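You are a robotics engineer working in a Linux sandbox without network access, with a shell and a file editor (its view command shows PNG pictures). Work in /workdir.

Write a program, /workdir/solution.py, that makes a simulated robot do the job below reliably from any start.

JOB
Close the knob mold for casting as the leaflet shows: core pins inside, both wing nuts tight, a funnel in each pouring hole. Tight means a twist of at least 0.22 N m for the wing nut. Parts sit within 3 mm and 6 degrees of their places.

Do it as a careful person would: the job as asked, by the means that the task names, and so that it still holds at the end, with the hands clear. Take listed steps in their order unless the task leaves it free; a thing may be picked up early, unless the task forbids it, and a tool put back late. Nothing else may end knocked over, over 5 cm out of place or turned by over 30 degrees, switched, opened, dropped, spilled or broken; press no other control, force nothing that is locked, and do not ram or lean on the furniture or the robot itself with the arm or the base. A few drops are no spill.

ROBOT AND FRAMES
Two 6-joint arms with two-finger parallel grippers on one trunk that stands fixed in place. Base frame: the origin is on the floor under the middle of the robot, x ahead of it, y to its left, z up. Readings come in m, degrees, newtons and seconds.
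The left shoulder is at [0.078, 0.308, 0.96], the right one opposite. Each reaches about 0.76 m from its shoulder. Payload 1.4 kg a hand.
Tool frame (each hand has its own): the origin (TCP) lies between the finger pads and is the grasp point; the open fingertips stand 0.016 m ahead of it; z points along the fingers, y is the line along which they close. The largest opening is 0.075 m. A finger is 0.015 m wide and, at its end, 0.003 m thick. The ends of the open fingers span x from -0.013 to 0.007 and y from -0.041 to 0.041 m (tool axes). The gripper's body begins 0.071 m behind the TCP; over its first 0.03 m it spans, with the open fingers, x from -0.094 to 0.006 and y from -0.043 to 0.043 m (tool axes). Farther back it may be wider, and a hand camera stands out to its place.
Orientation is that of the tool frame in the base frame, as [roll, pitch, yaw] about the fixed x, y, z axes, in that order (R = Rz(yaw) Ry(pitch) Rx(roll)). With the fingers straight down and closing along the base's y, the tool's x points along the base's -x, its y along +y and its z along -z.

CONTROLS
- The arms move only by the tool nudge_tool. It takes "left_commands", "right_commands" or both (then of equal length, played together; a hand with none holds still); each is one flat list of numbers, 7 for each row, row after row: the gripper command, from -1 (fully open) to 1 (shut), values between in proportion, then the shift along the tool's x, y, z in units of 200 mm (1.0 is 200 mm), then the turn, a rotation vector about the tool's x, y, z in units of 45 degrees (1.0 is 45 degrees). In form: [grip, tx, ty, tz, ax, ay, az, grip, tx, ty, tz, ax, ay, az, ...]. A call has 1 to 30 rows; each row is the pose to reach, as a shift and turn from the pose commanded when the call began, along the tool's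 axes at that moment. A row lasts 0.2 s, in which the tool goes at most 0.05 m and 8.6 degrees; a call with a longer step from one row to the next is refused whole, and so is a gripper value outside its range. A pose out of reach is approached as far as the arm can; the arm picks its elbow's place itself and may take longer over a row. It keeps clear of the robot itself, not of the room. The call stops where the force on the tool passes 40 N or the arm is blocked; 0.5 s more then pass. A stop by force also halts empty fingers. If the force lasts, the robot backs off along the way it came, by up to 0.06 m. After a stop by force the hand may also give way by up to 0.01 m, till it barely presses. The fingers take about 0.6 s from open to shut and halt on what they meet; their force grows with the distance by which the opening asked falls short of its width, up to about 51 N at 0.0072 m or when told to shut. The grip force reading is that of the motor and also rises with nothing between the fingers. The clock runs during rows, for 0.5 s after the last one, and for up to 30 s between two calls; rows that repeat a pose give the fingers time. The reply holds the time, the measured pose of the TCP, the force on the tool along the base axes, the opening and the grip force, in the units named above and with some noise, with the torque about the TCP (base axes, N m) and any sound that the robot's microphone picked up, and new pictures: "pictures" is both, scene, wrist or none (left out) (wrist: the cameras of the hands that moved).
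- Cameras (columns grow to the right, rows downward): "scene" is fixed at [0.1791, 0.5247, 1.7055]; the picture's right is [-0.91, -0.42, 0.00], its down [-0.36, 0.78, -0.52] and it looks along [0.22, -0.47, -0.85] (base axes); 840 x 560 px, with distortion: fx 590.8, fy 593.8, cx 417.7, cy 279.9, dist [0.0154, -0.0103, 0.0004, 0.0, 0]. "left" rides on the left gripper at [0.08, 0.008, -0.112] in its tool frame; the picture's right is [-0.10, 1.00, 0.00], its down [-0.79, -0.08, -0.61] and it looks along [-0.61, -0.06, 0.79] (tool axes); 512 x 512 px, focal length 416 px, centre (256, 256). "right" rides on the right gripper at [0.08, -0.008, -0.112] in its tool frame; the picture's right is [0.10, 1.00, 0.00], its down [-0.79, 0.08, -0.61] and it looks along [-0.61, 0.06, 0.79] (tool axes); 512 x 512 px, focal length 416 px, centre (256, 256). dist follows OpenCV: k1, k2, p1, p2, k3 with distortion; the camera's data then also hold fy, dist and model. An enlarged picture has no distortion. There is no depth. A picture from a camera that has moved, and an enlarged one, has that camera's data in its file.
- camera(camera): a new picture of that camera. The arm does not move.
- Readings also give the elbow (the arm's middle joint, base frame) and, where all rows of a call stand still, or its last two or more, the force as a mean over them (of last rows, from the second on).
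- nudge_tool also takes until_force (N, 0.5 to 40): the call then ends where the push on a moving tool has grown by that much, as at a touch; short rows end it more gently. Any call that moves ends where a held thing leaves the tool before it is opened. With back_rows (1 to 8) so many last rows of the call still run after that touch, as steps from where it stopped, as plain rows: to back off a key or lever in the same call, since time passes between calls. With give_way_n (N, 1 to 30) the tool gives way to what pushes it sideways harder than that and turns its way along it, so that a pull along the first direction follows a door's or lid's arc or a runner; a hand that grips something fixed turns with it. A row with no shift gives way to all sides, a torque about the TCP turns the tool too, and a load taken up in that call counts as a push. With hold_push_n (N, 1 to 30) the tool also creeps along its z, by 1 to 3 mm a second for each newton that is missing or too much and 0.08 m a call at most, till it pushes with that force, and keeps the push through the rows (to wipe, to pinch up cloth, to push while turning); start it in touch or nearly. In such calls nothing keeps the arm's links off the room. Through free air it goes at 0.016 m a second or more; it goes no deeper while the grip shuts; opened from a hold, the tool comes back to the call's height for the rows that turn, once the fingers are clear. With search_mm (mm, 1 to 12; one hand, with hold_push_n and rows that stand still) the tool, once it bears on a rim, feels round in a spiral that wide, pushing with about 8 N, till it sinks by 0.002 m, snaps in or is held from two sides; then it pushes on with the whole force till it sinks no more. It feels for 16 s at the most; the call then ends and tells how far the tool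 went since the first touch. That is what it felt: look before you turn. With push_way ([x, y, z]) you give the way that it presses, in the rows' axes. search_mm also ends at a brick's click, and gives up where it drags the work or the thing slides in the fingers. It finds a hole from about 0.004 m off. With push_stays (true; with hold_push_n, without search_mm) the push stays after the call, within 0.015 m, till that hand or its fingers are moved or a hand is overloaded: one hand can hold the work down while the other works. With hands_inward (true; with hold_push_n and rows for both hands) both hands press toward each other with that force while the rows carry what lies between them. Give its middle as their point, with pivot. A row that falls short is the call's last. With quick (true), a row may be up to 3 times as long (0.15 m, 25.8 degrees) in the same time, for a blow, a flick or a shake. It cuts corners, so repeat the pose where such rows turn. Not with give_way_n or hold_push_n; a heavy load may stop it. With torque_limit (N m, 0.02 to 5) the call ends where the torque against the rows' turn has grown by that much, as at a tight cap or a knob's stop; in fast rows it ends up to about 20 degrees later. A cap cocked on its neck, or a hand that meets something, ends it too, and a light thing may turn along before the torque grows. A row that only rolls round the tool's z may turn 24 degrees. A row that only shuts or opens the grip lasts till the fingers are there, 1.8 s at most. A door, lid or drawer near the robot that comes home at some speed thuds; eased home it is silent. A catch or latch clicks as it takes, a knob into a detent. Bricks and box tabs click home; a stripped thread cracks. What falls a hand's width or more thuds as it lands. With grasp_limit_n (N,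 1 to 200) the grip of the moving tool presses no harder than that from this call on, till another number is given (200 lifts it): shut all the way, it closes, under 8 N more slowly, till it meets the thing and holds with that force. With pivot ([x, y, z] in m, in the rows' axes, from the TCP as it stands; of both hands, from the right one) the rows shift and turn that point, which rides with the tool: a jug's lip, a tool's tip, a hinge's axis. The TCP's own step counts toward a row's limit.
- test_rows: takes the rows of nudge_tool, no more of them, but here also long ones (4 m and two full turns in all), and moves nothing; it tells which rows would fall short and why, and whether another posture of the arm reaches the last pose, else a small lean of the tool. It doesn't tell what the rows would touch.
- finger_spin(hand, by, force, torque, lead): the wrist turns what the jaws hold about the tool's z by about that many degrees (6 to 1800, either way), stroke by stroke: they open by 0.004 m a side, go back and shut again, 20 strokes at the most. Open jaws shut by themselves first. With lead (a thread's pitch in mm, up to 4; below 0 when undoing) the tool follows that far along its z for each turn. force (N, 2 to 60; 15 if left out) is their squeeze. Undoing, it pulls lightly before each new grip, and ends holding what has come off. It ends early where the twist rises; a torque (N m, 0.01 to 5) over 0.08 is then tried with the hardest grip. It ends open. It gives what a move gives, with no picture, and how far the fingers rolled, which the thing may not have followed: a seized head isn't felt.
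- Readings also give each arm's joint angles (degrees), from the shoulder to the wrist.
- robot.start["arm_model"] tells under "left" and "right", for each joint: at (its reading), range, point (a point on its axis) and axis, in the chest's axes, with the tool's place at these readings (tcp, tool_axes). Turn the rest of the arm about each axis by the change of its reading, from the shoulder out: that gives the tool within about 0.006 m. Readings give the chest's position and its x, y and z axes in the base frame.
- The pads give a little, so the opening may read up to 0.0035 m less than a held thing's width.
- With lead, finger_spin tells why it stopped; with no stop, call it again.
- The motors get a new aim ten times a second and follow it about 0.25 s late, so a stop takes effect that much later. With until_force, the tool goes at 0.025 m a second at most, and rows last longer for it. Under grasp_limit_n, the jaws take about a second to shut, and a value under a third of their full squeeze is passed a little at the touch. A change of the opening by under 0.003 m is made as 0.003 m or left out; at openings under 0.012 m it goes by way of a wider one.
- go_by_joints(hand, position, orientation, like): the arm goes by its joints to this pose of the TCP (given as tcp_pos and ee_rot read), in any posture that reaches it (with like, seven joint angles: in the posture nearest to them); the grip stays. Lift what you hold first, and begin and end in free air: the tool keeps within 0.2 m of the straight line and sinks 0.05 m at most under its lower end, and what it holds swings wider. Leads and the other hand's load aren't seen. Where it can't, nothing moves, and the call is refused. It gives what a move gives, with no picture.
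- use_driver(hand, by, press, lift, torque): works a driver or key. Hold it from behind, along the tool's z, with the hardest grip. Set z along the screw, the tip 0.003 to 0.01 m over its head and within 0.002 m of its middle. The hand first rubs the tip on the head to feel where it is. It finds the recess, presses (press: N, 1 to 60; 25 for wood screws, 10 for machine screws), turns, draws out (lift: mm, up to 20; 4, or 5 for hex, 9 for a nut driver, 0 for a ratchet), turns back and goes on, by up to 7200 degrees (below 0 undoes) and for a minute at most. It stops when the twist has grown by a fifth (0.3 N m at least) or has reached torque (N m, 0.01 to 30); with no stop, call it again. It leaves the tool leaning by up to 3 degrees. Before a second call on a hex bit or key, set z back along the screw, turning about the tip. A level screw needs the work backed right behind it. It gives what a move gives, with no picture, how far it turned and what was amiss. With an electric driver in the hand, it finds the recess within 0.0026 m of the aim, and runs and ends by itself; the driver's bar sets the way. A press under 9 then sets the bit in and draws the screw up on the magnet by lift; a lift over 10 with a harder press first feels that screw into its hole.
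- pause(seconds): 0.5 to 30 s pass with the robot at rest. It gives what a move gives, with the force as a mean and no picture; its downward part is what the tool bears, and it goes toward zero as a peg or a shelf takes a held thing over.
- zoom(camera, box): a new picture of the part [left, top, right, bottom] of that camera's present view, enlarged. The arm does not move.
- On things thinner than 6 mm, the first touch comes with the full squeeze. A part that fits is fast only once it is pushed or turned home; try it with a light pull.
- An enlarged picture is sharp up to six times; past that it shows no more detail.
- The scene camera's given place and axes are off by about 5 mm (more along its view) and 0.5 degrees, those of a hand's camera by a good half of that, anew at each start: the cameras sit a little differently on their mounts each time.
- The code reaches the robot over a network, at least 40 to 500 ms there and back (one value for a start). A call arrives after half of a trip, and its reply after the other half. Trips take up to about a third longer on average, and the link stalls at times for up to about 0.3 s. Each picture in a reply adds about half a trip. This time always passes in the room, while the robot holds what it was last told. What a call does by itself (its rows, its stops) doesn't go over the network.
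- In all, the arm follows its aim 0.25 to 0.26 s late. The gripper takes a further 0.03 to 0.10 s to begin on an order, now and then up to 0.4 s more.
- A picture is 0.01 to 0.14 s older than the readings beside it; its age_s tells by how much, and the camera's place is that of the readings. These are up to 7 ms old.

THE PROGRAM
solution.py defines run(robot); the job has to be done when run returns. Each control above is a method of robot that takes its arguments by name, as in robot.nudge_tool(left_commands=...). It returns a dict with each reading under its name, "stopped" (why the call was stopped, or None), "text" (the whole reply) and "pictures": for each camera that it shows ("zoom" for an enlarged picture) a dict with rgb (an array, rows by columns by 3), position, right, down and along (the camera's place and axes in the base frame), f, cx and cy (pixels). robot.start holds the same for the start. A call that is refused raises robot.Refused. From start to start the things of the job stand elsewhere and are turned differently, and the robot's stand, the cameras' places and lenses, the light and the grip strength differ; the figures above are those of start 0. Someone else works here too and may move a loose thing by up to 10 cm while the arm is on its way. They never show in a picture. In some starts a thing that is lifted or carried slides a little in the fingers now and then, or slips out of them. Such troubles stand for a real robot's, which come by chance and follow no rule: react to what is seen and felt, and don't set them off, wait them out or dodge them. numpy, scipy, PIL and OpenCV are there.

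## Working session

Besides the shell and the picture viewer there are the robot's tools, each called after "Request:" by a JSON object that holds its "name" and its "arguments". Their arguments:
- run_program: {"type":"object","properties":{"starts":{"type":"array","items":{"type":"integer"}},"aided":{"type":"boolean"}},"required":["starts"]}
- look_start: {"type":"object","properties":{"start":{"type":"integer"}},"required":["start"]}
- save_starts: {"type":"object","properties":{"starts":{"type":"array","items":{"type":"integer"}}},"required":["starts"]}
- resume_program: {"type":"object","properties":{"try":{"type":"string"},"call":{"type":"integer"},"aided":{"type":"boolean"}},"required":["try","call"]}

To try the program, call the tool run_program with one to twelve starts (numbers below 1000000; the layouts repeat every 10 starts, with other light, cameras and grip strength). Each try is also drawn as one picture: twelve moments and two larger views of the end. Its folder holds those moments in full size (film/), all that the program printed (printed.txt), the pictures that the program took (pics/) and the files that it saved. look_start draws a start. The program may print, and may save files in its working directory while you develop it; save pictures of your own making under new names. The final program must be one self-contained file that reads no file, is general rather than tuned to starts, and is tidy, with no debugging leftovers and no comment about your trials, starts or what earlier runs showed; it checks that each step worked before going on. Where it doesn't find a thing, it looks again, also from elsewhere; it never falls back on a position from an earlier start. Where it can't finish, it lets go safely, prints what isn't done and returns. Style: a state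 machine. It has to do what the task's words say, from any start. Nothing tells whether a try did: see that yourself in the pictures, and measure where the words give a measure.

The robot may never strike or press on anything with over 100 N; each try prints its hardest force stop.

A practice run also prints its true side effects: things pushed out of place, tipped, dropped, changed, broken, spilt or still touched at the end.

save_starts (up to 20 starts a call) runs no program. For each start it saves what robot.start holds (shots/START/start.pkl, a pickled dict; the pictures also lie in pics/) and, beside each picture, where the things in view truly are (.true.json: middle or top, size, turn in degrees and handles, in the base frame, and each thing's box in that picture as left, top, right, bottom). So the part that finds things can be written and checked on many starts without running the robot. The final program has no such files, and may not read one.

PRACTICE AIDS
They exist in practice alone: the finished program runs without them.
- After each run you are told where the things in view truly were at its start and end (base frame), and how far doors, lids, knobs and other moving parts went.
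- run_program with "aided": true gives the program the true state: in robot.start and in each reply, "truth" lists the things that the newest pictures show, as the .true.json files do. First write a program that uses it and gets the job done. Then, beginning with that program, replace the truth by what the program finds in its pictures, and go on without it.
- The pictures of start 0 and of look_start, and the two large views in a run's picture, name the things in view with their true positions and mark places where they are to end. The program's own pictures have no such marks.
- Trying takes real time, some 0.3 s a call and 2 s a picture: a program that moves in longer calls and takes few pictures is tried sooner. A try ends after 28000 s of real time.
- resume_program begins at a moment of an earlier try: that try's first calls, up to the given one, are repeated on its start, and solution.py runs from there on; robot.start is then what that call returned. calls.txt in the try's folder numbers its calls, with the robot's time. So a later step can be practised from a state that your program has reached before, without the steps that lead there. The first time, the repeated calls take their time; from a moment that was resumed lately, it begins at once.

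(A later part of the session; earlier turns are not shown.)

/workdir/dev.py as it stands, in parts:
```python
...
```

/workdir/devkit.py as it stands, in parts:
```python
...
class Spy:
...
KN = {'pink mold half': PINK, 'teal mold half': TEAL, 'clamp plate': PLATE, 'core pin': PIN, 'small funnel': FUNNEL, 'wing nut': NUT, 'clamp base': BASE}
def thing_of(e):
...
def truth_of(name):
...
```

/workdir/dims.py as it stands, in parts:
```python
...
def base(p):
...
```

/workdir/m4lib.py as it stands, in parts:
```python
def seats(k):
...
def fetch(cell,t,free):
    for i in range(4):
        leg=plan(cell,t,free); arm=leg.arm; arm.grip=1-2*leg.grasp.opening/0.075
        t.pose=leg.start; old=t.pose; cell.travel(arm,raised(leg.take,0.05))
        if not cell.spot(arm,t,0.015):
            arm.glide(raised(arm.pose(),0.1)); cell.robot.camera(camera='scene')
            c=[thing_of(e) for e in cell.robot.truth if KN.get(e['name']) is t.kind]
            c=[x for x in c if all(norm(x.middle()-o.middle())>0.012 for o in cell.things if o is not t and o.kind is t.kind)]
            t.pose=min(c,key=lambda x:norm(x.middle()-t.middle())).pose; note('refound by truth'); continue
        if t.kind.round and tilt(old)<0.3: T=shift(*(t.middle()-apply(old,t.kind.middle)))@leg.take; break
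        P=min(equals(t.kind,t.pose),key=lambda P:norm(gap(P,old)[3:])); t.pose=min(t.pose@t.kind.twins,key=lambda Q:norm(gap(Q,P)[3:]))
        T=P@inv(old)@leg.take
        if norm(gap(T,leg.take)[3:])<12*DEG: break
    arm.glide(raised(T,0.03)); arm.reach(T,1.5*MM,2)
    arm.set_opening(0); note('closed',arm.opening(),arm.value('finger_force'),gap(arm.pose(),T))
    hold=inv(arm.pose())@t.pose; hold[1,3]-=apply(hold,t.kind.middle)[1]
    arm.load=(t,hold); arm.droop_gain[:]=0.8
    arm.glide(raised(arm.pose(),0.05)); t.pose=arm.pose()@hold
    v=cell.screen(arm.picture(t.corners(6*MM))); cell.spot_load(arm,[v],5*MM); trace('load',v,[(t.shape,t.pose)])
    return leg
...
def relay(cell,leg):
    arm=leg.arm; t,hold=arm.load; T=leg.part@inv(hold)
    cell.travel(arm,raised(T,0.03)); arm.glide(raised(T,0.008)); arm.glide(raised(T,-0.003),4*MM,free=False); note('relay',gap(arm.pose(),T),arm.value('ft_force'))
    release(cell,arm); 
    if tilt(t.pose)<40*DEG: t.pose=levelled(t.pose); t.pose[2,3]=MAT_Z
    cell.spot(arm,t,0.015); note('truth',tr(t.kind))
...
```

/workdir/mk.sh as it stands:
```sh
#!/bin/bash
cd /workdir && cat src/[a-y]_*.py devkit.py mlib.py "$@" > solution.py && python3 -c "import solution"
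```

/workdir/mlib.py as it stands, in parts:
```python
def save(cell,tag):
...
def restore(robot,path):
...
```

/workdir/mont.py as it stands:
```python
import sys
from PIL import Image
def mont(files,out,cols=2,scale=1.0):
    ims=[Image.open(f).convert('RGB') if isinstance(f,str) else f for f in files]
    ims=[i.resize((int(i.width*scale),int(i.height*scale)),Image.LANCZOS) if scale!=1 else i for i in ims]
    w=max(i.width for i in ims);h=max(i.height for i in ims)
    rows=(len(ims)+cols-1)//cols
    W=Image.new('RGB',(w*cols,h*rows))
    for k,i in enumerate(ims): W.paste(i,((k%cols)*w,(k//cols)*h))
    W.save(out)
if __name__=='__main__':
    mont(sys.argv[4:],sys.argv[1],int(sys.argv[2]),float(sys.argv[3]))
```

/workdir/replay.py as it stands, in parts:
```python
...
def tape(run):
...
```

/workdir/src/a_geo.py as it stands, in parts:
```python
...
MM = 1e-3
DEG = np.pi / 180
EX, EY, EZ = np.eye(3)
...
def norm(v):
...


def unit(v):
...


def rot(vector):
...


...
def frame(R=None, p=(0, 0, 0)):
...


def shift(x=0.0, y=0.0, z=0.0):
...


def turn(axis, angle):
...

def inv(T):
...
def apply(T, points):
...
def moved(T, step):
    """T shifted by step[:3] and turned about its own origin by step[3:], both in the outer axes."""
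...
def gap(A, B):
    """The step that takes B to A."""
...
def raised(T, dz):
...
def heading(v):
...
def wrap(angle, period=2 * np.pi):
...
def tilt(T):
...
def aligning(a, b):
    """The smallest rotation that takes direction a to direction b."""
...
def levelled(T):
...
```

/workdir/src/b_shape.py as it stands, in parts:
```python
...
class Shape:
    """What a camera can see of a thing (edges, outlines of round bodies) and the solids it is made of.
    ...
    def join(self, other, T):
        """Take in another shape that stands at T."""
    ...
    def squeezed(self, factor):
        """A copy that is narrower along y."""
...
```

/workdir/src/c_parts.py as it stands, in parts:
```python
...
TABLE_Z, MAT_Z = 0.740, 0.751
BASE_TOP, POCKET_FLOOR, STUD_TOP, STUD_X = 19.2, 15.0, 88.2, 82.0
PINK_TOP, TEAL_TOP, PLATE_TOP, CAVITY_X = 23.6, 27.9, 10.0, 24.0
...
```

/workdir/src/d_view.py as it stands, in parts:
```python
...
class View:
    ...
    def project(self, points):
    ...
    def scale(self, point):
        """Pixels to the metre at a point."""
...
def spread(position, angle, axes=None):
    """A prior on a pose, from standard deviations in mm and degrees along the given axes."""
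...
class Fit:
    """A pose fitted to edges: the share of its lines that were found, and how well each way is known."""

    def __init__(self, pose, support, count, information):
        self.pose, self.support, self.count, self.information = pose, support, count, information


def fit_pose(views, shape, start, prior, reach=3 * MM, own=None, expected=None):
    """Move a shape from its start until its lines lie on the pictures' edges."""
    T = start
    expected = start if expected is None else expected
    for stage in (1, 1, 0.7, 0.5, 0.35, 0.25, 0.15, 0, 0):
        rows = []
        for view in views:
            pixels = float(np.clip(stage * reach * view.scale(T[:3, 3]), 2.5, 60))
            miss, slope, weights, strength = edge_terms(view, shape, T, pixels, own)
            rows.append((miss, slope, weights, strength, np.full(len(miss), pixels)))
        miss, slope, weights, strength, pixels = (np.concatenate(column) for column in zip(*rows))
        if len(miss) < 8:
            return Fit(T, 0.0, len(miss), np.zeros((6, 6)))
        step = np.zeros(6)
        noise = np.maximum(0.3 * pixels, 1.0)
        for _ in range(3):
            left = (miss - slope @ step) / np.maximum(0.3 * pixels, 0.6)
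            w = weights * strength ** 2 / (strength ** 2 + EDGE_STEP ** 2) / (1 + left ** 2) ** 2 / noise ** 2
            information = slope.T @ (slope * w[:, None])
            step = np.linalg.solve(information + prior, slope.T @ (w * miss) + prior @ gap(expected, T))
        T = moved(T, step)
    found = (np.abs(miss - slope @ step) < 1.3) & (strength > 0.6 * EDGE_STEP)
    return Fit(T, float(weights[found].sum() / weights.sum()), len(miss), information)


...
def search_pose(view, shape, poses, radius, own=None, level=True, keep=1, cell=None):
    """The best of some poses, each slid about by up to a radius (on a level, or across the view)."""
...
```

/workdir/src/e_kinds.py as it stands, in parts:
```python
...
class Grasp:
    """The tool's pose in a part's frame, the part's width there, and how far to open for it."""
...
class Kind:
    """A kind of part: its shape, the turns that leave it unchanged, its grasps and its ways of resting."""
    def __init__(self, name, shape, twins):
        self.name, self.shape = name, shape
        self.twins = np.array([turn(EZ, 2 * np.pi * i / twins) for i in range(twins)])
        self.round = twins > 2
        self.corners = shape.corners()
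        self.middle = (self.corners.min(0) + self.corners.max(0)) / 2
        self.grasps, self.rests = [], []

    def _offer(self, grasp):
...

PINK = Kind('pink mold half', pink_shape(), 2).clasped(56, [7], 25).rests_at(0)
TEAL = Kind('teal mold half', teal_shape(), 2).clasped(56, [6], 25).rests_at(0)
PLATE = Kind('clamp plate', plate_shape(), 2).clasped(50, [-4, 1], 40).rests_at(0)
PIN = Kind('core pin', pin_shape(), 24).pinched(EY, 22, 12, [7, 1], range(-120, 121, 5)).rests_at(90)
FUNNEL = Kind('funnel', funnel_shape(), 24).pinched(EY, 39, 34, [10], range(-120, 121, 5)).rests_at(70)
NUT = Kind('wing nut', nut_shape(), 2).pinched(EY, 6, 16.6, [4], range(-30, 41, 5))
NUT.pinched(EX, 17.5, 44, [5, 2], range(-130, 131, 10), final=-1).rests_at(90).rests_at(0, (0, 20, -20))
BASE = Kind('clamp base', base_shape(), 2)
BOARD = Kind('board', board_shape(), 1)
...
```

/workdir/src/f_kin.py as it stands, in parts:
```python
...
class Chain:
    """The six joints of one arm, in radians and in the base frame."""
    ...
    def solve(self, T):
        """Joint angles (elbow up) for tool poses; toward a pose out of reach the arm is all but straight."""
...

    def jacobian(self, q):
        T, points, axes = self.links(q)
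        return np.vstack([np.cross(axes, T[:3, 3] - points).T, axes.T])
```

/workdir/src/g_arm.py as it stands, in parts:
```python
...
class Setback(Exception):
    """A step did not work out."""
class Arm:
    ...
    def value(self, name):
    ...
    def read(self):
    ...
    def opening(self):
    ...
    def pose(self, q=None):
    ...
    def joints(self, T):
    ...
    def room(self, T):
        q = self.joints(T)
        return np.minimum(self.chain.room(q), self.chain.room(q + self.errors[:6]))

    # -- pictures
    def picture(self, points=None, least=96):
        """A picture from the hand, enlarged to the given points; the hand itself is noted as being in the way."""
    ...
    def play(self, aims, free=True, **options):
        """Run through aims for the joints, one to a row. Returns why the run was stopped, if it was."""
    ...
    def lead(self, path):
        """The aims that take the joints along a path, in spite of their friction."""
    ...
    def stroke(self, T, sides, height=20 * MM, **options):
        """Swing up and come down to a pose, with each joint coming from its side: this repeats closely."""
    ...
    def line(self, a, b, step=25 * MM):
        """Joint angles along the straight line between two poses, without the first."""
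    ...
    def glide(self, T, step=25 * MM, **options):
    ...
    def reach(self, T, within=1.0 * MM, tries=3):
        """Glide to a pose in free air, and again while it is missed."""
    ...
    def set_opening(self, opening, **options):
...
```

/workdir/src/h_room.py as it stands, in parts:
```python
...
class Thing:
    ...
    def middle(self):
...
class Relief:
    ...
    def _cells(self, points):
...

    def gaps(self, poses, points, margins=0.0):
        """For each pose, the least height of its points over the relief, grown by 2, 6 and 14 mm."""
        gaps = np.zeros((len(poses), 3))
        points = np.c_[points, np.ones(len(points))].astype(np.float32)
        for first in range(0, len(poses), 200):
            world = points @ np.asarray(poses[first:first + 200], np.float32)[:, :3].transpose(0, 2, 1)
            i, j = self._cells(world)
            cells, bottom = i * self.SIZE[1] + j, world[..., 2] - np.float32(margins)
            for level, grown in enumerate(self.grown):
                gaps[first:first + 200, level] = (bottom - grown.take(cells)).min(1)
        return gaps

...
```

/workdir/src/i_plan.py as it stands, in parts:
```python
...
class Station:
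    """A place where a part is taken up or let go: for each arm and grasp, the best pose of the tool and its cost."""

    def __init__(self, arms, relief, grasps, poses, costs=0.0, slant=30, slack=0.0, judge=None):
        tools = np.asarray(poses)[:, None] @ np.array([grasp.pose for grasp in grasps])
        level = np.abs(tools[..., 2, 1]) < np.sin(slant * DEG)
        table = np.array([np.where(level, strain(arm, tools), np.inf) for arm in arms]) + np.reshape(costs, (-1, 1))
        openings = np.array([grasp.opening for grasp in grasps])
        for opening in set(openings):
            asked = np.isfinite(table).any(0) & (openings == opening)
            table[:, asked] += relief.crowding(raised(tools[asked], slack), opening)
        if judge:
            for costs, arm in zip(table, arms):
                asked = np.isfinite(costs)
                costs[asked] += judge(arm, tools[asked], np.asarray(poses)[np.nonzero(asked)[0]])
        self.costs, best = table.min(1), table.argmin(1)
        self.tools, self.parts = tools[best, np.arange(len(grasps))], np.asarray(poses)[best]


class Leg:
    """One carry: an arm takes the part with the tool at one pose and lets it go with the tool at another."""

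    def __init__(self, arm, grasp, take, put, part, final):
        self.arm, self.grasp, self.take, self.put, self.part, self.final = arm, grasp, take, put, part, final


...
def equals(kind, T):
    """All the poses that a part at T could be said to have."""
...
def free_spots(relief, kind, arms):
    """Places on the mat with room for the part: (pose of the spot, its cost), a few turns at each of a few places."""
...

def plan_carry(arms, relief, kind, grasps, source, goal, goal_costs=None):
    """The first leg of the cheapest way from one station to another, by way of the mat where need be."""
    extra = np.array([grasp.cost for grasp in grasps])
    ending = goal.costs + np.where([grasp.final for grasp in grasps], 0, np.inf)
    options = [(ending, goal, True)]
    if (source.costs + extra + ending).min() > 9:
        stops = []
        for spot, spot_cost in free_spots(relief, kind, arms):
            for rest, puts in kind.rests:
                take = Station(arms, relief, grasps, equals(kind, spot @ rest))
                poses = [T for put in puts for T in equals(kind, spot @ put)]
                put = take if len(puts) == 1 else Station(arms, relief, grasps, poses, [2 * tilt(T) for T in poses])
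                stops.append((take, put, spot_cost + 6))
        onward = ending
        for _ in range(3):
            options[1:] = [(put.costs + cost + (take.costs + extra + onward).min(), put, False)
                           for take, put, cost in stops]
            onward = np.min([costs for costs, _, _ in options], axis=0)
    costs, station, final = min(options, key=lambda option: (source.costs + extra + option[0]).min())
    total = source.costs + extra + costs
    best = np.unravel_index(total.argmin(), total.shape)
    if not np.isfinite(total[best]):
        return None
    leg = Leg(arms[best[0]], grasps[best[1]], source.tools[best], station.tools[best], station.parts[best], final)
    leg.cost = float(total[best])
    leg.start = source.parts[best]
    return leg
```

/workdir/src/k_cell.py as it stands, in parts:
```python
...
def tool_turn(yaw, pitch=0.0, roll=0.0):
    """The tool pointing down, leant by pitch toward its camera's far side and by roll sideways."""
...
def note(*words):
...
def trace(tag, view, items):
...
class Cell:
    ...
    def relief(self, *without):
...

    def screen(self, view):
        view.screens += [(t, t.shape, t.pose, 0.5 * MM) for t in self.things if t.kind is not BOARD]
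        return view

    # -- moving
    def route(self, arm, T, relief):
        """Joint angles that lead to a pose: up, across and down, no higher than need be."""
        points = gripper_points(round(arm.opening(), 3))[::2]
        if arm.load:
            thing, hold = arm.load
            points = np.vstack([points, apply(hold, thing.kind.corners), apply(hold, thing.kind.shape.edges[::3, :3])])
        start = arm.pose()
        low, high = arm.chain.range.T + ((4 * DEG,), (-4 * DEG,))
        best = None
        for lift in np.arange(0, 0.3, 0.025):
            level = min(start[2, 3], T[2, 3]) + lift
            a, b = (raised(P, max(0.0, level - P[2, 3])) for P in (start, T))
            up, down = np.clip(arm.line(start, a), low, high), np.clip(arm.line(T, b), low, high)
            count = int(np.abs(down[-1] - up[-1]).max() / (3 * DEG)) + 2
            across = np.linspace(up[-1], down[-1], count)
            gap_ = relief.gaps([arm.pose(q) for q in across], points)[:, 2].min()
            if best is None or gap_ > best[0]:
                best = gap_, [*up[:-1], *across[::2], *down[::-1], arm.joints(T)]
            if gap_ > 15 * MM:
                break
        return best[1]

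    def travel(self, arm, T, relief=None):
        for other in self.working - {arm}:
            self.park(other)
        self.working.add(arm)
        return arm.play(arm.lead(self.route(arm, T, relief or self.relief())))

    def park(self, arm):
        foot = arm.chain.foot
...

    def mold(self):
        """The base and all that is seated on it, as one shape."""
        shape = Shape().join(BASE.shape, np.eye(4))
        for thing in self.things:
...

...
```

```bash
cd /workdir && python3 - <<'E'
p='src/f_kin.py'; s=open(p).read()
s=s.replace('''    def jacobian(self, q):''','''    def clearance(self, q, T):
        """How far the hand's camera, heel and tips stay from the middle line of the arm's own foot and upper arm."""
        bearing, lift = np.moveaxis(((q - self.zero) * self.signs)[..., :2], -1, 0)
        upper = np.stack([np.sin(lift) * np.cos(bearing), np.sin(lift) * np.sin(bearing), np.cos(lift)], -1)
        gaps = []
        for point in ((0.08, 0, -0.112), (-0.08, 0, -0.085), (0, 0, 0)):
            p = T[..., :3, :3] @ point + T[..., :3, 3] - self.foot
            for way, length in ((upper, self.upper), (-EZ, 0.1)):
                along = np.clip((p * way).sum(-1, keepdims=True), 0, length)
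                gaps.append(np.linalg.norm(p - along * way, axis=-1))
        return np.min(gaps, axis=0)

    def jacobian(self, q):''')
open(p,'w').write(s)
p='src/g_arm.py'; s=open(p).read()
s=s.replace('''        q = self.joints(T)
        return np.minimum(self.chain.room(q), self.chain.room(q + self.errors[:6]))
''','''        """How far (radians) the arm is from a joint's limit, or from meeting itself, at each pose."""
        q = self.joints(T)
        limits = np.minimum(self.chain.room(q), self.chain.room(q + self.errors[:6]))
        return np.minimum(limits, (self.chain.clearance(q, T) - 0.085) / 0.15)
''')
open(p,'w').write(s)
E
python3 - <<'E'
from dev import *
import glob,replay
for i,(n,k,r) in enumerate(replay.tape('runs/027_start48')):
    if i==0: c=Chain(r,'left')
    if i==8:
        T=frame(Rotation.from_euler('xyz',r['left_ee_rot'],degrees=True).as_matrix(),r['left_tcp_pos'])
        for row in np.reshape(k['left_commands'],(-1,7))[:30:2]:
            P=T@frame(rot(row[4:]*45*DEG),row[1:4]*0.2); print(c.clearance(c.solve(P),P).round(3),end=' ')
        print(apply(T,(0.08,0,-0.112))-c.foot)
E
```

```text
0.085 0.073 0.053 0.05 0.062 0.075 0.091 0.107 0.124 0.141 0.158 0.174 0.191 0.207 0.223 [ 0.02 -0.08  0.  ]
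```

```bash
cd /workdir && python3 - <<'E'
p='src/k_cell.py'; s=open(p).read()
a=s.index("        best = None\n        for lift in np.arange(0, 0.3, 0.025):"); b=s.index("    def travel(")
s=s[:a]+'''        best = None
        for lift in np.arange(0, 0.3, 0.025):
            level = min(start[2, 3], T[2, 3]) + lift
            a, b = (raised(P, max(0.0, level - P[2, 3])) for P in (start, T))
            up, down = np.clip(arm.line(start, a), low, high), np.clip(arm.line(T, b), low, high)
            count = int(np.abs(down[-1] - up[-1]).max() / (3 * DEG)) + 2
            bulge = np.sin(np.linspace(0, np.pi, count))[:, None].clip(0) ** 0.6 * (0, 1, -1.3, 0.3, 0, 0)
            for stretch in np.arange(0, 41, 10) * DEG:
                across = np.clip(np.linspace(up[-1], down[-1], count) + stretch * bulge, low, high)
                poses = np.array([arm.pose(q) for q in across])
                clear = arm.chain.clearance(across, poses)
                if clear.min() >= min(0.1, clear[0], clear[-1]):
                    break
            least = relief.gaps(poses, points)[:, 2].min()
            if best is None or least > best[0]:
                best = least, [*up[:-1], *across[::2], *down[::-1], arm.joints(T)]
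            if least > 15 * MM:
                break
        return best[1]

'''+s[b:]
open(p,'w').write(s)
E
grep -h 'hover\|down\|wiggled\|seat\|seen\|PLACED\|=====\|closed' runs/022_start27/log.txt | cut -c1-170
```

```text
[32 0s] ===== pink mold half left 0 True w 0.056 lean take 0 put 0 part tilt 0
[38 115s] closed 0.053 53.1 [-0.1 0.3 0.1 0.1 -0.3 0. ]
[46 131s] hover [-0.8 1.5 4.7 0. 0.2 -0.3]
[48 134s] hover [0.2 0.1 5.9 -0.2 -0.1 -0.1]
[49 137s] down [-0.2 0.4 -2.4 0. 0.1 -0.1] [1.7, 0.1, 2.8]
[50 138s] seat [0.2 -0.2 -2.8 -0.1 -0.1 0.1] [0.0, 0.5, 3.4]
[51 138s] seen [0.1 0.5 -2.2 -0.1 0. 0. ] [[375.0, 86.0, 781.0, -90.0, 0]]
[55 142s] PLACED pink mold half 0.98 [0. 0.6 -2.3 0.1 -0. 0.1] [[375.0, 86.0, 780.0, -90.0, 0]] [[375.0, 85.0, 795.0, -90.0, 0]]
[55 142s] ===== core pin left 0.7 True w 0.012 lean take 0 put 0.623 part tilt 0.623
[60 153s] closed 0.0105 54.4 [-0.2 -1.2 0.5 -0.1 0.2 -0.3]
[69 165s] hover [-1.2 1.4 13.4 0.4 0.2 -0.2]
[72 169s] hover [-0. -0.4 13.8 -0. 0.2 0.1]
[73 172s] down [0.7 0. 7.1 -0. -0.2 -0. ] [0.2, 1.0, 2.7]
[74 174s] seat [0.6 0.1 0.1 -0. -0. 0.1] [0.9, -0.2, 5.4]
[76 174s] seen [0.4 -0. 1.3 -0.1 0.2 0.1] [[375.0, 85.0, 780.0, -90.0, 0], [376.0, 109.0, 789.0, -90.0, 1], [242.0, 130.0, 766.0, -57.0, 0]]
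[81 178s] PLACED core pin 0.922 [0. 0.4 1.5 0.2 0.4 0. ] [[375.0, 86.0, 780.0, -90.0, 0], [376.0, 109.0, 789.0, -91.0, 0], [242.0, 130.0, 766.0, -57.0, 0]] [[375.0, 85.0,
[81 178s] ===== core pin left 0.7 True w 0.012 lean take 0 put 0.516 part tilt 0.516
[87 188s] closed 0.0105 53.8 [0.9 0.5 -0. -0. -0. 0.3]
[96 199s] hover [0.1 -0.9 12.5 0.4 0.2 0. ]
[99 203s] hover [0.7 0.3 14.2 0. 0. 0. ]
[100 206s] down [0.3 -0. 5.3 -0.1 -0. 0. ] [-0.6, 0.8, 0.8]
[101 207s] seat [0.4 -0.2 0.3 -0.1 0.1 0. ] [0.7, 0.6, 6.2]
[103 207s] seen [-0.8 0.3 2.1 0.1 1. 0. ] [[375.0, 86.0, 780.0, -90.0, 0], [376.0, 109.0, 789.0, -91.0, 0], [376.0, 62.0, 789.0, -90.0, 2]]
[108 216s] PLACED core pin 0.949 [0.1 0.1 1.6 0.2 0.7 0. ] [[376.0, 86.0, 780.0, -91.0, 0], [376.0, 110.0, 789.0, -89.0, 0], [375.0, 62.0, 789.0, -93.0, 0]] [[375.0, 85.0
[108 216s] ===== teal mold half left 0.00173 True w 0.056 lean take 0 put 1.46 part tilt 1.46
[113 228s] closed 0.053 52.6 [-0.5 0.3 -0.3 -0.1 0. 0.1]
[121 242s] hover [0.7 1.5 8.6 0. -0. -0.4]
[123 245s] hover [0.3 0.4 8.4 0.3 0.2 0.1]
[124 248s] down [0.7 1.7 6.8 0.2 0.1 -0. ] [0.1, -1.0, 4.5]
[125 251s] wiggled [1.2 1. 6.5 0.5 -0.1 0.2] [1.4, -0.7, 2.8]
[131 260s] hover [-0.1 -0.4 7.9 -0.1 0.2 -0.6]
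[132 263s] down [-0.2 -0.3 2.7 0.1 0.2 -0. ] [-1.2, 1.9, 1.2]
[133 264s] seat [-0.7 -0.3 1.5 0.1 0.1 0. ] [-0.3, -0.5, 4.4]
[135 268s] seen [-0.2 -0. 2.1 0.5 0. 0. ] [[375.0, 86.0, 804.0, -90.0, 2]]
[139 272s] PLACED teal mold half 1 [1. 0.1 -1.6 0.1 0.5 0.2] [[376.0, 86.0, 804.0, -90.0, 0]] [[375.0, 85.0, 795.0, -91.0, 0]]
[139 272s] ===== clamp plate right 2.12 True w 0.05 lean take 20 put 18.9 part tilt 1.09
[147 292s] closed 0.049 53.9 [3. -0.1 -0.1 0.1 -0.6 0.1]
[155 305s] hover [0.4 -0.6 25.4 -0.2 -0.2 -0.2]
[157 308s] hover [-0.2 0.3 23.9 0. 0. 0.1]
[158 311s] down [0. 0.6 17.1 0. 0.1 -0.2] [2.5, 0.7, 1.6]
[159 312s] seat [-0.3 1.4 4.3 0.2 0. -0. ] [-1.4, 0.1, 0.8]
[160 312s] seen [-0. 0.8 4.8 0.5 0. -0.1] [[375.0, 87.0, 828.0, -91.0, 1]]
[164 316s] PLACED clamp plate 1 [2.7 0.3 -1.8 0. -0.1 -0.1] [[375.0, 86.0, 823.0, -91.0, 0]] [[375.0, 85.0, 795.0, -91.0, 0]]
```

```bash
cd /workdir && python3 - <<'E'
p='src/e_kinds.py'; s=open(p).read()
s=s.replace('''        self.grasps, self.rests = [], []
''','''        self.small = np.ptp(self.corners, axis=0).max() < 0.06
        self.grasps, self.rests, self.seats, self.entry = [], [], [], 0.0
''')
s=s.replace('''

PINK = Kind(''','''
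    def goes_to(self, offsets, height, entry):
        """Note the part's places on the base, and how far above them it meets what guides it."""
        self.seats, self.entry = [shift(x * MM, 0, height * MM) for x in offsets], entry * MM
        return self


PINK = Kind(''')
s=s.replace('''BASE = Kind(''','''PINK.goes_to([0], POCKET_FLOOR, 4.2)
PIN.goes_to([-CAVITY_X, CAVITY_X], 22.8, 10.4)
TEAL.goes_to([0], 38.7, 5.4)
PLATE.goes_to([0], 66.7, STUD_TOP - 66.7)
NUT.goes_to([-STUD_X, STUD_X], 84.0, STUD_TOP - 84.0)
FUNNEL.goes_to([-CAVITY_X, CAVITY_X], 59.8, 17.0)
PARTS = [PINK, PIN, TEAL, PLATE, NUT, FUNNEL]      # in the leaflet's order
BASE = Kind(''')
open(p,'w').write(s)

p='src/i_plan.py'; s=open(p).read()
s=s.replace('''    def __init__(self, arms, relief, grasps, poses, costs=0.0, slant=30, slack=0.0, judge=None):''','''    def __init__(self, arms, relief, grasps, poses, costs=0.0, slack=0.0):''').replace("np.sin(slant * DEG)","np.sin(30 * DEG)")
a=s.index("        if judge:"); b=s.index("        self.costs, best = table.min(1)")
s=s[:a]+s[b:]
s=s.replace('''    """One carry: an arm takes the part with the tool at one pose and lets it go with the tool at another."""

    def __init__(self, arm, grasp, take, put, part, final):
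        self.arm, self.grasp, self.take, self.put, self.part, self.final = arm, grasp, take, put, part, final
''','''    """One carry: the arm, its grasp, and the part's pose at the end, which is either its seat or a stop on the mat."""

    def __init__(self, arm, grasp, end, final, cost):
        self.arm, self.grasp, self.end, self.final, self.cost = arm, grasp, end, final, cost
''')
a=s.index("def plan_carry(")
s=s[:a]+'''def plan_carry(arms, relief, kind, grasps, outset, goal):
    """The first leg of the cheapest way to a station, by way of the mat where need be.

    outset is the cost of beginning with each arm and grasp."""
    extra = np.array([grasp.cost for grasp in grasps])
    ending = goal.costs + np.where([grasp.final for grasp in grasps], 0, np.inf)
    options = [(ending, goal, True)]
    if (outset + extra + ending).min() > 9:
        stops = []
        for spot, spot_cost in free_spots(relief, kind, arms):
            for rest, puts in kind.rests:
                take = Station(arms, relief, grasps, equals(kind, spot @ rest))
                poses = [T for put in puts for T in equals(kind, spot @ put)]
                put = take if len(puts) == 1 else Station(arms, relief, grasps, poses, [2 * tilt(T) for T in poses])
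                stops.append((take, put, spot_cost + 6))
        onward = ending
        for _ in range(3):
            options[1:] = [(put.costs + cost + (take.costs + extra + onward).min(), put, False)
                           for take, put, cost in stops]
            onward = np.min([costs for costs, _, _ in options], axis=0)
    costs, station, final = min(options, key=lambda option: (outset + extra + option[0]).min())
    total = outset + extra + costs
    best = np.unravel_index(total.argmin(), total.shape)
    if not np.isfinite(total[best]):
        return None
    return Leg(arms[best[0]], grasps[best[1]], station.parts[best], final, float(total[best]))
'''
open(p,'w').write(s)

p='src/k_cell.py'; s=open(p).read()
a=s.index("    def mold(self):")
s=s[:a]+'''    def seated(self, *kinds):
        return [thing for thing in self.things if thing.seat is not None and thing.kind in kinds]

    def mold(self):
        """The base and all that keeps still on it, as one shape."""
        shape = Shape().join(BASE.shape, np.eye(4))
        for thing in self.seated(PINK, PIN, TEAL, PLATE, FUNNEL):
            shape.join(thing.kind.shape, thing.seat)
        return shape

    def move_base(self, T):
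        self.base.pose = T
        for thing in self.seated(*PARTS):
            thing.pose = T @ thing.seat

    def spot_mold(self, views, radius=0.0, doubt=5.0):
        """Measure where the mold stands."""
        shape, start = self.mold(), self.base.pose
        for view in views:
            self.screen(view, self.base, *self.seated(PINK, PIN, TEAL, PLATE, FUNNEL))
        starts = [start]
        if radius:
            turns = [start @ turn(EZ, angle * DEG) for angle in range(-6, 7, 2)]
            starts = [T for _, T in search_pose(views[0], shape, turns, radius, keep=2)]
        prior = spread(doubt * np.array([1, 1, 0.6]), doubt * np.array([0.2, 0.2, 0.6]))
        fit = best_of(fit_pose(views, shape, T, prior, min(3, 1 + doubt) * MM) for T in starts)
        (fit.support < 0.75 or fit.count < 150 or norm(gap(fit.pose, start)[:3]) > 2.5 * MM) and note('mold', fit.support, fit.count, gap(fit.pose, start))
        if fit.support > 0.55:
            self.move_base(fit.pose)
        for view in views:
            self.screen(view)
        return fit.support > 0.55

    def spot_load(self, arm, view, fresh=False):
        """Measure how the thing in the fingers sits. Its distance is the least sure, so that is kept unless it slid."""
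        thing, hold = arm.load
        tool = arm.pose()
        before = thing.pose = tool @ hold
        if thing.kind in (PINK, TEAL):
            thing.shape = thing.kind.shape.squeezed(min(1.0, (arm.opening() + 0.2 * MM) / (56 * MM)))
        prior = spread((3, 1.5, 3), (3, 5, 3), tool[:3, :3])
        fit = fit_pose([view], thing.shape, before, prior, 2 * MM, thing)
        for pitches, rolls in ((range(-8, 9, 4), [0]), (range(-60, 61, 6), range(-18, 19, 6))):
            if fit.support < 0.75 or fresh and len(rolls) == 1:
                poses = [tool @ turn(EY, a * DEG) @ turn(EX, b * DEG) @ hold for a in pitches for b in rolls]
                found = search_pose(view, thing.shape, poses, 8 * MM, thing, level=False, keep=3)
                fit = best_of([fit, *(fit_pose([view], thing.shape, T, prior, 3 * MM, thing) for _, T in found)])
        step = gap(fit.pose, before)
        slid = np.linalg.norm(view.project(apply(fit.pose, thing.kind.corners))
                              - view.project(apply(before, thing.kind.corners)), axis=1).mean() / view.scale(thing.middle())
        (slid > 0.5 * MM or fit.support < 0.75) and note('load', fit.support, fit.count, slid / MM, np.r_[step[:3] @ tool[:3, :3], step[3:] @ tool[:3, :3]])
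        if fit.support < 0.45:
            return False
        if fresh or slid > 0.5 * MM or not thing.kind.small:
            ray = unit(thing.middle() - view.pose[:3, 3])
            deeper = ray * np.dot(apply(fit.pose, thing.kind.middle) - thing.middle(), ray)
            thing.pose = shift(*(-0.5 * deeper * (thing.kind.small and slid < 2.5 * MM))) @ fit.pose
            arm.load = thing, inv(tool) @ thing.pose
        return True
'''
s=s.replace('''    def screen(self, view):
        view.screens += [(t, t.shape, t.pose, 0.5 * MM) for t in self.things if t.kind is not BOARD]
        return view
''','''    def screen(self, view, *without):
        """Note in a view which things may hide others."""
        view.screens = [screen for screen in view.screens if not isinstance(screen[0], Thing)] \\
            + [(t, t.shape, t.pose, 0.7 * MM) for t in self.things if t not in (self.board, self.leaflet, *without)]
        return view
''')
open(p,'w').write(s)
p='src/d_view.py'; s=open(p).read()
s=s.replace('''def fit_pose(views''','''def best_of(fits):
    return max(fits, key=lambda fit: fit.support * fit.count / (fit.count + 10), default=Fit(np.eye(4), 0.0, 0))


def fit_pose(views''')
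s=s.replace('''    """A pose fitted to edges: the share of its lines that were found, and how well each way is known."""

    def __init__(self, pose, support, count, information):
        self.pose, self.support, self.count, self.information = pose, support, count, information''','''    """A pose fitted to edges, the share of its lines that were found, and how many points of them are in view."""

    def __init__(self, pose, support, count):
        self.pose, self.support, self.count = pose, support, count''')
s=s.replace("Fit(T, 0.0, len(miss), np.zeros((6, 6)))","Fit(T, 0.0, len(miss))").replace("len(miss), information)","len(miss))")
open(p,'w').write(s)
E
cat > src/n_bench.py <<'E'


# ---------------------------------------------------------------- handling the parts

def upright(kind, T, goal):
    """The pose at a goal that is turned least from T, among those that look the same."""
    if kind.round or kind is NUT:
        return frame(aligning(T[:3, 2], goal[:3, 2]) @ T[:3, :3], goal[:3, 3])
    return min(goal @ kind.twins, key=lambda G: norm(gap(G, T)[3:]))


def flat(T):
    """Where a pose lies and how it is turned, seen from above."""
    return frame(rot(EZ * wrap(heading(T[:3, 0]), np.pi)), (*T[:2, 3], 0))


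class Bench(Cell):
    """Taking parts up, carrying them and putting them in."""

    def free_seats(self, kind):
        """The empty places for a kind of part, lined up with the parts that it has to fit."""
        under = {thing.kind: flat(thing.seat) for thing in self.seated(PINK, TEAL, PLATE)}
        first, second, share = {PIN: (PINK, PINK, 0), TEAL: (PINK, PINK, 0), PLATE: (BASE, TEAL, 0.4),
                                FUNNEL: (PLATE, TEAL, 0.3)}.get(kind, (BASE, BASE, 0))
        a, b = under.get(first, np.eye(4)), under.get(second, np.eye(4))
        return [moved(a, share * gap(b, a)) @ seat for seat in kind.seats
                if all(norm(gap(seat, thing.seat)[:2]) > 0.01 for thing in self.seated(kind))]

    def plan(self, thing, relief, grasps, outset):
        kind = thing.kind
        twins = PIN.twins if kind is NUT else kind.twins
        poses = [self.base.pose @ seat @ twin for seat in self.free_seats(kind) for twin in twins]
        goal = Station(self.arms, relief, grasps, poses, slack=(12 if kind is PLATE else 4) * MM)
        leg = plan_carry(self.arms, relief, kind, grasps, outset, goal)
        leg and note('plan', kind.name, leg.arm.hand, leg.cost, leg.final, 'w', leg.grasp.width, 'lean put', 180 - tilt(leg.end @ leg.grasp.pose) / DEG, 'part tilt', tilt(leg.end) / DEG)
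        return leg

    def plan_taking(self, thing):
        """The first leg for a resting thing, and the thing's pose as that leg's grasp sees it."""
        relief, grasps = self.relief(thing), thing.kind.grasps
        lift = relief.lift(thing)
        source = Station(self.arms, relief, grasps, equals(thing.kind, raised(thing.pose, lift)))
        leg = self.plan(thing, relief, grasps, source.costs)
        if leg is None:
            raise Setback(f'no way to take the {thing.kind.name}')
        return leg, raised(source.parts[self.arms.index(leg.arm), grasps.index(leg.grasp)], -lift)

    def plan_onward(self, leg, final):
        """The leg for a thing as it truly sits in the fingers."""
        thing, hold = leg.arm.load
        grasps = [*thing.kind.grasps, Grasp(inv(hold), leg.grasp.width, leg.grasp.opening, 0, final and leg.grasp.final)]
        outset = np.full((2, len(grasps)), np.inf)
        outset[self.arms.index(leg.arm), -1] = 0
        return self.plan(thing, self.relief(), grasps, outset)

    # -- taking up and letting go

    def approach(self, thing, leg, pose):
        """Go over a thing and look at it. Returns where to close the fingers, or None if the plan no longer fits."""
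        arm, kind = leg.arm, thing.kind
        arm.grip = 1 - 2 * leg.grasp.opening / 0.075
        self.travel(arm, raised(pose @ leg.grasp.pose, 0.05))
        if not self.spot(arm, thing, 0.015):
            self.things.remove(thing)
            raise Setback(f'the {kind.name} is not where it was')
        now = min(equals(kind, thing.pose), key=lambda P: norm(gap(P, pose)[3:]))
        if kind.round and tilt(thing.pose) < 25 * DEG:
            now = upright(kind, pose, thing.pose)
        change = gap(now @ shift(*kind.middle), pose @ shift(*kind.middle))
        note('approach', change, 'lean', 180 - tilt(now @ leg.grasp.pose) / DEG)
        if norm(change[:2]) > 12 * MM or norm(change[3:]) > 10 * DEG or arm.room(now @ leg.grasp.pose) < DEG:
            return None
        thing.pose = now if kind.round else min(thing.pose @ kind.twins, key=lambda P: norm(gap(P, now)[3:]))
        return now @ leg.grasp.pose

    def take(self, thing, leg, T):
        arm = leg.arm
        arm.glide(raised(T, 0.03))
        arm.reach(T, 1.5 * MM, 2)
        arm.set_opening(0)
        note('closed', arm.opening(), arm.value('finger_force'), gap(arm.pose(), T))
        if not -4.5 * MM < arm.opening() - leg.grasp.width < 4 * MM:
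            arm.set_opening(max(leg.grasp.opening, arm.opening() + 6 * MM))
            arm.glide(raised(arm.pose(), 0.05))
            raise Setback(f'the fingers missed the {thing.kind.name}')
        hold = inv(arm.pose()) @ thing.pose
        hold[1, 3] -= apply(hold, inv(leg.grasp.pose)[:3, 3] * 0 + leg.grasp.pose[:3, 3])[1]
        arm.load = thing, hold
        arm.droop_gain[:] = 0.8
        arm.glide(raised(arm.pose(), 0.05))
        thing.pose = arm.pose() @ hold
        view = self.screen(arm.picture(thing.corners(8 * MM)))
        seen = self.spot_load(arm, view, True)
        trace('load', view, [(thing.shape, thing.pose)])
        if not seen:
            raise Setback(f'the {thing.kind.name} sits oddly in the fingers')

    def release(self, arm, opening):
        thing, hold = arm.load
        thing.pose, thing.shape, arm.load = arm.pose() @ hold, thing.kind.shape, None
        arm.play([arm.read()], free=False)
        arm.set_opening(opening)
        arm.droop_gain[:] = 0.8
        arm.glide(raised(arm.pose(), 0.045))

    def put_down(self, leg):
        """Set the held thing on the mat, to be taken up anew."""
        arm = leg.arm
        thing, hold = arm.load
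        T = leg.end @ inv(hold)
        self.travel(arm, raised(T, 0.03))
        arm.glide(raised(T, 0.008))
        arm.glide(raised(T, -0.004), 4 * MM, free=False)
        note('relay', gap(arm.pose(), T), arm.value('ft_force').tolist())
        self.release(arm, leg.grasp.opening)
        if tilt(thing.pose) < 40 * DEG:
            thing.pose = frame(levelled(thing.pose)[:3, :3], (*thing.pose[:2, 3], MAT_Z))
        if not self.spot(arm, thing, 0.02):
            self.things.remove(thing)

    # -- putting in

    def look(self, arm, afresh=False):
        """Measure the held thing and the mold in the same pictures."""
        thing, hold = arm.load
        thing.pose = arm.pose() @ hold
        views = [self.screen(arm.picture())]
        if thing.kind.small:
            views.append(self.screen(arm.picture(thing.corners(14 * MM))))
        if not self.spot_load(arm, views[-1]):
            raise Setback(f'the {thing.kind.name} sits oddly in the fingers')
        seen = self.spot_mold(views, 0.012, 5) if afresh else self.spot_mold(views, 0, 1)
        trace('look', views[-1], [(thing.shape, thing.pose), (self.mold(), self.base.pose)])
        if afresh and not seen:
            raise Setback('the mold is not where it was')

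    def insert(self, leg):
        """Bring the held thing over its seat, lower it into its guide and press it home. Returns that seat."""
        arm, kind = leg.arm, leg.arm.load[0].kind
        seat = min(self.free_seats(kind), key=lambda S: norm(gap(self.base.pose @ S, leg.end)[:2]))

        def place(height, aside=(0, 0)):
            return shift(*aside[:2]) @ upright(kind, leg.end, self.base.pose @ seat) @ shift(z=height)

        def tool(height, aside=(0, 0)):
            return place(height, aside) @ inv(arm.load[1])

        def miss(aside=(0, 0)):
            return gap(arm.pose() @ arm.load[1], place(0, aside))

        entry, sides = kind.entry, arm.sides(tool(kind.entry))
        inside = entry - 2.4 * MM
        for attempt, (along, across) in enumerate(((0, 0), (0, 0), (1, 0), (-1, 0), (0, 1), (0, -1))):
            if attempt % 2 == 0 or not kind.small:
                self.look_aside(arm, tool(entry), sides)
            if arm.room(tool(0)) < 0 or arm.room(tool(entry + 20 * MM)) < 0:
                raise Setback(f'the {kind.name} has turned in the fingers')
            ray = unit(place(entry)[:3, 3] - (tool(entry) @ arm.mount)[:3, 3])
            aside = 1.1 * MM * (along * unit(ray[:2]) + across * unit(np.cross(EZ, ray)[:2]))
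            for count in range(4):
                arm.stroke(tool(entry + 3 * MM, aside), sides)
                self.look(arm)
                note('hover', miss(aside))
                if norm(miss(aside)[:2]) < (0.9 if count else 0.5) * MM:
                    break
            arm.stroke(tool(entry - 6 * MM, aside), sides, 26 * MM, free=False)
            note('down', miss(), arm.value('ft_force').tolist())
            if miss()[2] > inside:
                self.wiggle(arm, tool(entry - 7 * MM, aside), 1.5 * MM, 0 if kind.small else DEG)
                self.look(arm)
                note('wiggled', miss(), arm.value('ft_force').tolist())
            if miss()[2] <= inside:
                break
            if kind.small and attempt == 0:
                deeper = np.clip(miss()[2] - entry, -3 * MM, 3 * MM) / -ray[2]
                arm.load = arm.load[0], inv(arm.pose()) @ shift(*(deeper * ray)) @ arm.pose() @ arm.load[1]
        else:
            arm.glide(tool(entry + 25 * MM))
            raise Setback(f'the {kind.name} does not go in')
        rest = 4 * MM if kind is PLATE else 0       # the fingers stay clear of the half beneath the plate
        T = tool(rest - (1 if rest else 7) * MM, miss())
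        arm.glide(T, 5 * MM, free=False)
        note('seat', miss(), arm.value('ft_force').tolist())
        if miss()[2] > rest + (3 if rest else 1.2) * MM:
            self.wiggle(arm, raised(T, -8 * MM), MM)
            note('pushed', miss(), arm.value('ft_force').tolist())
        self.release(arm, leg.grasp.opening)
        return inv(self.base.pose) @ place(0)

    def look_aside(self, arm, T, sides):
        """See the mold past the held thing, from near the pose where that will enter it."""
        thing, hold = arm.load
        if thing.kind.small:
            there = raised(T, 22 * MM)
        else:
            rise = MAT_Z + 0.125 - (T @ hold)[2, 3]
            there = max((shift(*(T[:3, 1] * side + rise * EZ)) @ T for side in (-0.05, 0.05)), key=arm.room)
        self.travel(arm, raised(there, 0.015))
        arm.stroke(there, sides, 15 * MM)
        self.look(arm, True)
        if not thing.kind.small:
            self.travel(arm, raised(T, 25 * MM))
        arm.droop_gain[:] = 0.9

    @staticmethod
    def wiggle(arm, T, radius, twist=0.0):
        """Bear toward a pose while circling about it."""
        sizes = np.interp(np.arange(14), (0, 2, 9, 13), (0.5, 1, 1, 0))
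        path = [moved(T, size * np.r_[radius * np.cos(a), radius * np.sin(a), 0, 0, 0, twist * np.sin(a / 2)])
                for size, a in zip(sizes, np.arange(14) * np.pi / 3)]
        arm.play(arm.lead(arm.joints(np.array(path))), free=False)

    def check_seat(self, arm, thing, seat):
        """Look at a thing that was let go at a seat, and note it as seated if it is."""
        kind = thing.kind
        thing.seat, thing.pose = seat, self.base.pose @ seat
        views = [arm.picture()] + ([arm.picture(thing.corners(0.02))] if kind.small else [])
        self.spot_mold(views, 0.006)
        thing.seat = None
        self.spot_mold(views, 0, 1)
        place = thing.pose = self.base.pose @ seat
        found = search_pose(views[-1], kind.shape, [place], 6 * MM, thing, level=False)
        prior = spread((1, 1, 2), (3, 3, 3)) if kind.small else spread(2, 2)
        fit = best_of(fit_pose(views[-1:], kind.shape, T, prior, 3 * MM, thing, place) for T in [place, *(T for _, T in found)])
        off = inv(place) @ fit.pose
        note('PLACED', kind.name, fit.support, fit.count, gap(off, np.eye(4)))
        trace('placed', views[-1], [(kind.shape, fit.pose), (self.mold(), self.base.pose)])
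        if fit.support < 0.55:
            self.things.remove(thing)
            raise Setback(f'the {kind.name} did not stay in its place')
        if norm(off[:2, 3]) > 3.5 * MM or off[2, 3] > 3 * MM or tilt(off) > (6 if kind.small else 1.5) * DEG:
            thing.pose = fit.pose
            raise Setback(f'the {kind.name} does not sit right')
        thing.seat = seat if kind.small else seat @ flat(off)
        thing.pose = self.base.pose @ thing.seat
E
python3 - <<'E'
p='/workdir/src/n_bench.py'; s=open(p).read()
s=s.replace("apply(hold, inv(leg.grasp.pose)[:3, 3] * 0 + leg.grasp.pose[:3, 3])[1]","(inv(arm.pose()) @ T)[1, 3]")
open(p,'w').write(s)
p='/workdir/src/h_room.py'; s=open(p).read()
s=s.replace('''    def gaps(self, poses''','''    def lift(self, thing):
        """How far a thing has to be raised to rest on the relief, as far as an error of measurement can explain."""
        corners = apply(thing.pose, thing.kind.corners)
        gaps = corners[:, 2] - self.height[self._cells(corners)]
        gaps = gaps[gaps > -7 * MM]
        return float(np.clip(-gaps.min(), -6 * MM, 7 * MM)) if len(gaps) else 0.0

    def gaps(self, poses''')
open(p,'w').write(s)
E
cat > src/p_nuts.py <<'E'


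# ---------------------------------------------------------------- turning the wing nuts

class Fitter(Bench):
    """Turns a nut with both fingertips, a little apart, against its wings: half a turn to a stroke."""

    ROLLS = np.arange(105, -106, -15)
    PITCH = 1.25 * MM

    def circuit(self, arm, nut, height):
        """Poses of the tool for one stroke, each leaning outward as far as the arm needs; None if it can't."""
        centre = apply(self.base.pose, (*nut.seat[:2, 3], height + 9 * MM))
        out = unit((centre - arm.chain.foot) * (1, 1, 0))
        poses = np.array([[shift(*centre) @ turn(np.cross(out, EZ), lean * DEG) @ tool_turn(heading(out) / DEG + roll)
                           @ shift(3 * MM, 0, -15 * MM) for lean in range(0, 37, 2)] for roll in self.ROLLS])
        able = np.minimum(arm.room(poses), arm.room(raised(poses, 0.02)) + 2 * DEG) > 4 * DEG
        return poses[np.arange(len(poses)), able.argmax(1)] if able.any(1).all() else None

    def visit(self, nut):
        """Bring the better placed hand over a nut, and measure the nut's height and the way its wings point."""
        options = [(arm, self.circuit(arm, nut, nut.seat[2, 3])) for arm in self.arms]
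        options = [(arm, poses) for arm, poses in options if poses is not None]
        if not options:
            raise Setback('a wing nut is out of reach')
        arm, poses = min(options, key=lambda option: norm(nut.pose[:2, 3] - option[0].chain.foot[:2]))
        arm.grip = 1 - 2 * 0.026 / 0.075
        self.travel(arm, raised(poses[len(poses) // 2], 0.03))
        self.spot_nut(arm, nut)
        return arm

    def spot_nut(self, arm, nut):
        views = [arm.picture(), arm.picture(nut.corners(14 * MM))]
        if not self.spot_mold(views, 0.008):
            raise Setback('the mold is not where it was')
        found = search_pose(views[1], NUT.shape, [nut.pose @ turn(EZ, a * DEG) for a in range(0, 180, 8)], 4 * MM, nut, keep=3)
        fit = best_of(fit_pose(views[1:], NUT.shape, T, spread((0.03, 0.03, 3), (1, 1, 8)), 2.5 * MM, nut,
                               frame(T[:3, :3], nut.pose[:3, 3])) for _, T in found)
        on_base = inv(self.base.pose) @ fit.pose
        note('nut', fit.support, (on_base[:3, 3] / MM).round(1).tolist(), heading(fit.pose[:3, 0]) / DEG)
        trace('nut', views[1], [(NUT.shape, fit.pose), (self.mold(), self.base.pose)])
        if fit.support < 0.5:
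            self.things.remove(nut)
            raise Setback('a wing nut has left its stud')
        nut.seat = frame(flat(on_base)[:3, :3], (*nut.seat[:2, 3], on_base[2, 3]))
        nut.pose = self.base.pose @ nut.seat

    def engage(self, arm, nut):
        """Set the fingertips down behind the wings. Returns the poses that are left of this stroke."""
        poses = self.circuit(arm, nut, nut.seat[2, 3])
        behind = [(heading(T[:3, 1]) - heading(nut.pose[:3, 0])) % np.pi for T in poses]
        poses = poses[next(i for i, angle in enumerate(behind) if 62 * DEG < angle < 125 * DEG):]
        self.travel(arm, raised(poses[0], 0.022))
        arm.glide(poses[0], 12 * MM)
        return poses[1:]

    def run_down(self, arm, nut, strokes):
        """Turn a nut by so many strokes. Tells whether it met resistance."""
        poses = self.engage(arm, nut)
        for count in range(1, strokes + 1):
            stopped = arm.play(arm.lead(arm.joints(poses)), free=False, quick=True, torque_limit=0.2)
            note('stroke', count, arm.value('wrist_torque').tolist(), stopped)
            if stopped or count == strokes:
                break
            last, poses = poses[-1], self.circuit(arm, nut, nut.seat[2, 3] - count * self.PITCH / 2)
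            back = [last @ turn(EZ, -15 * DEG), *raised(poses[-2::-2], 0.022), raised(poses[0], 0.022)]
            arm.play(arm.lead(arm.joints(np.array(back))), quick=True)
            arm.glide(poses[0], 12 * MM)
            poses = poses[1:]
        self.disengage(arm)
        return bool(stopped)

    @staticmethod
    def disengage(arm):
        eased = arm.pose() @ turn(EZ, -12 * DEG)
        arm.play(arm.lead(arm.joints(np.array([eased, raised(eased, 0.015), raised(eased, 0.03)]))), free=False)
E
cat > m9lib.py <<'E'
def refind(cell,k):
    cell.robot.camera(camera='scene')
    c=[thing_of(e) for e in cell.robot.truth if KN.get(e['name']) is k]
    c=[x for x in c if all(norm(x.middle()-o.middle())>0.03 for o in cell.things if o.kind is k)]
    cell.things+=c[:1]; note('refound by truth',len(c))
def do(cell,k):
    for n in range(12):
        if not cell.free_seats(k): return
        try:
            loose=[t for t in cell.things if t.kind is k and t.seat is None]
            if not loose: refind(cell,k); continue
            t=loose[0]; leg,pose=cell.plan_taking(t); T=cell.approach(t,leg,pose)
            if T is None: continue
            cell.take(t,leg,T); leg=cell.plan_onward(leg,True)
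            if not leg.final: cell.put_down(leg); continue
            seat=cell.insert(leg); cell.check_seat(leg.arm,t,seat); note(truth_of(k.name.split()[-1])); save(cell,'%s%d'%(k.name.split()[-1],len(cell.seated(k))))
        except Setback as e:
            note('SETBACK',e)
            if any(a.load for a in cell.arms): raise
def st(cell,arm,tag):
    cell.robot.camera(camera=arm.hand)
    n=[e for e in cell.robot.truth if e['name'] in('wing nut','clamp plate','clamp base')]
    note(tag,[(round(e['centre'][2]*1000),e['yaw'],e['tilt']) for e in n])
E
cat > m9.py <<'E'
Job=Fitter
def run(robot):
    robot=Spy(robot); cell=restore(robot,'/workdir/runs/022_start27/state_clamp.pkl')
    for t in cell.seated(PINK,TEAL,PLATE): t.seat=t.kind.seats[0]@shift(-0.0007,0)
    cell.move_base(cell.base.pose)
    do(cell,NUT)
    for nut in cell.seated(NUT):
        arm=cell.visit(nut)
        for i in range(3):
            n=int((nut.seat[2,3]-0.0775)/0.000625)
            if n<1: break
            r=cell.run_down(arm,nut,min(n,6)); cell.spot_nut(arm,nut); st(cell,arm,'st')
            if r: break
    save(cell,'down')
E
sed -i 's/^def trace(tag, view, items):\n    pass//' src/k_cell.py; ./mk.sh m9lib.py m9.py
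```

```text
(no output)
```

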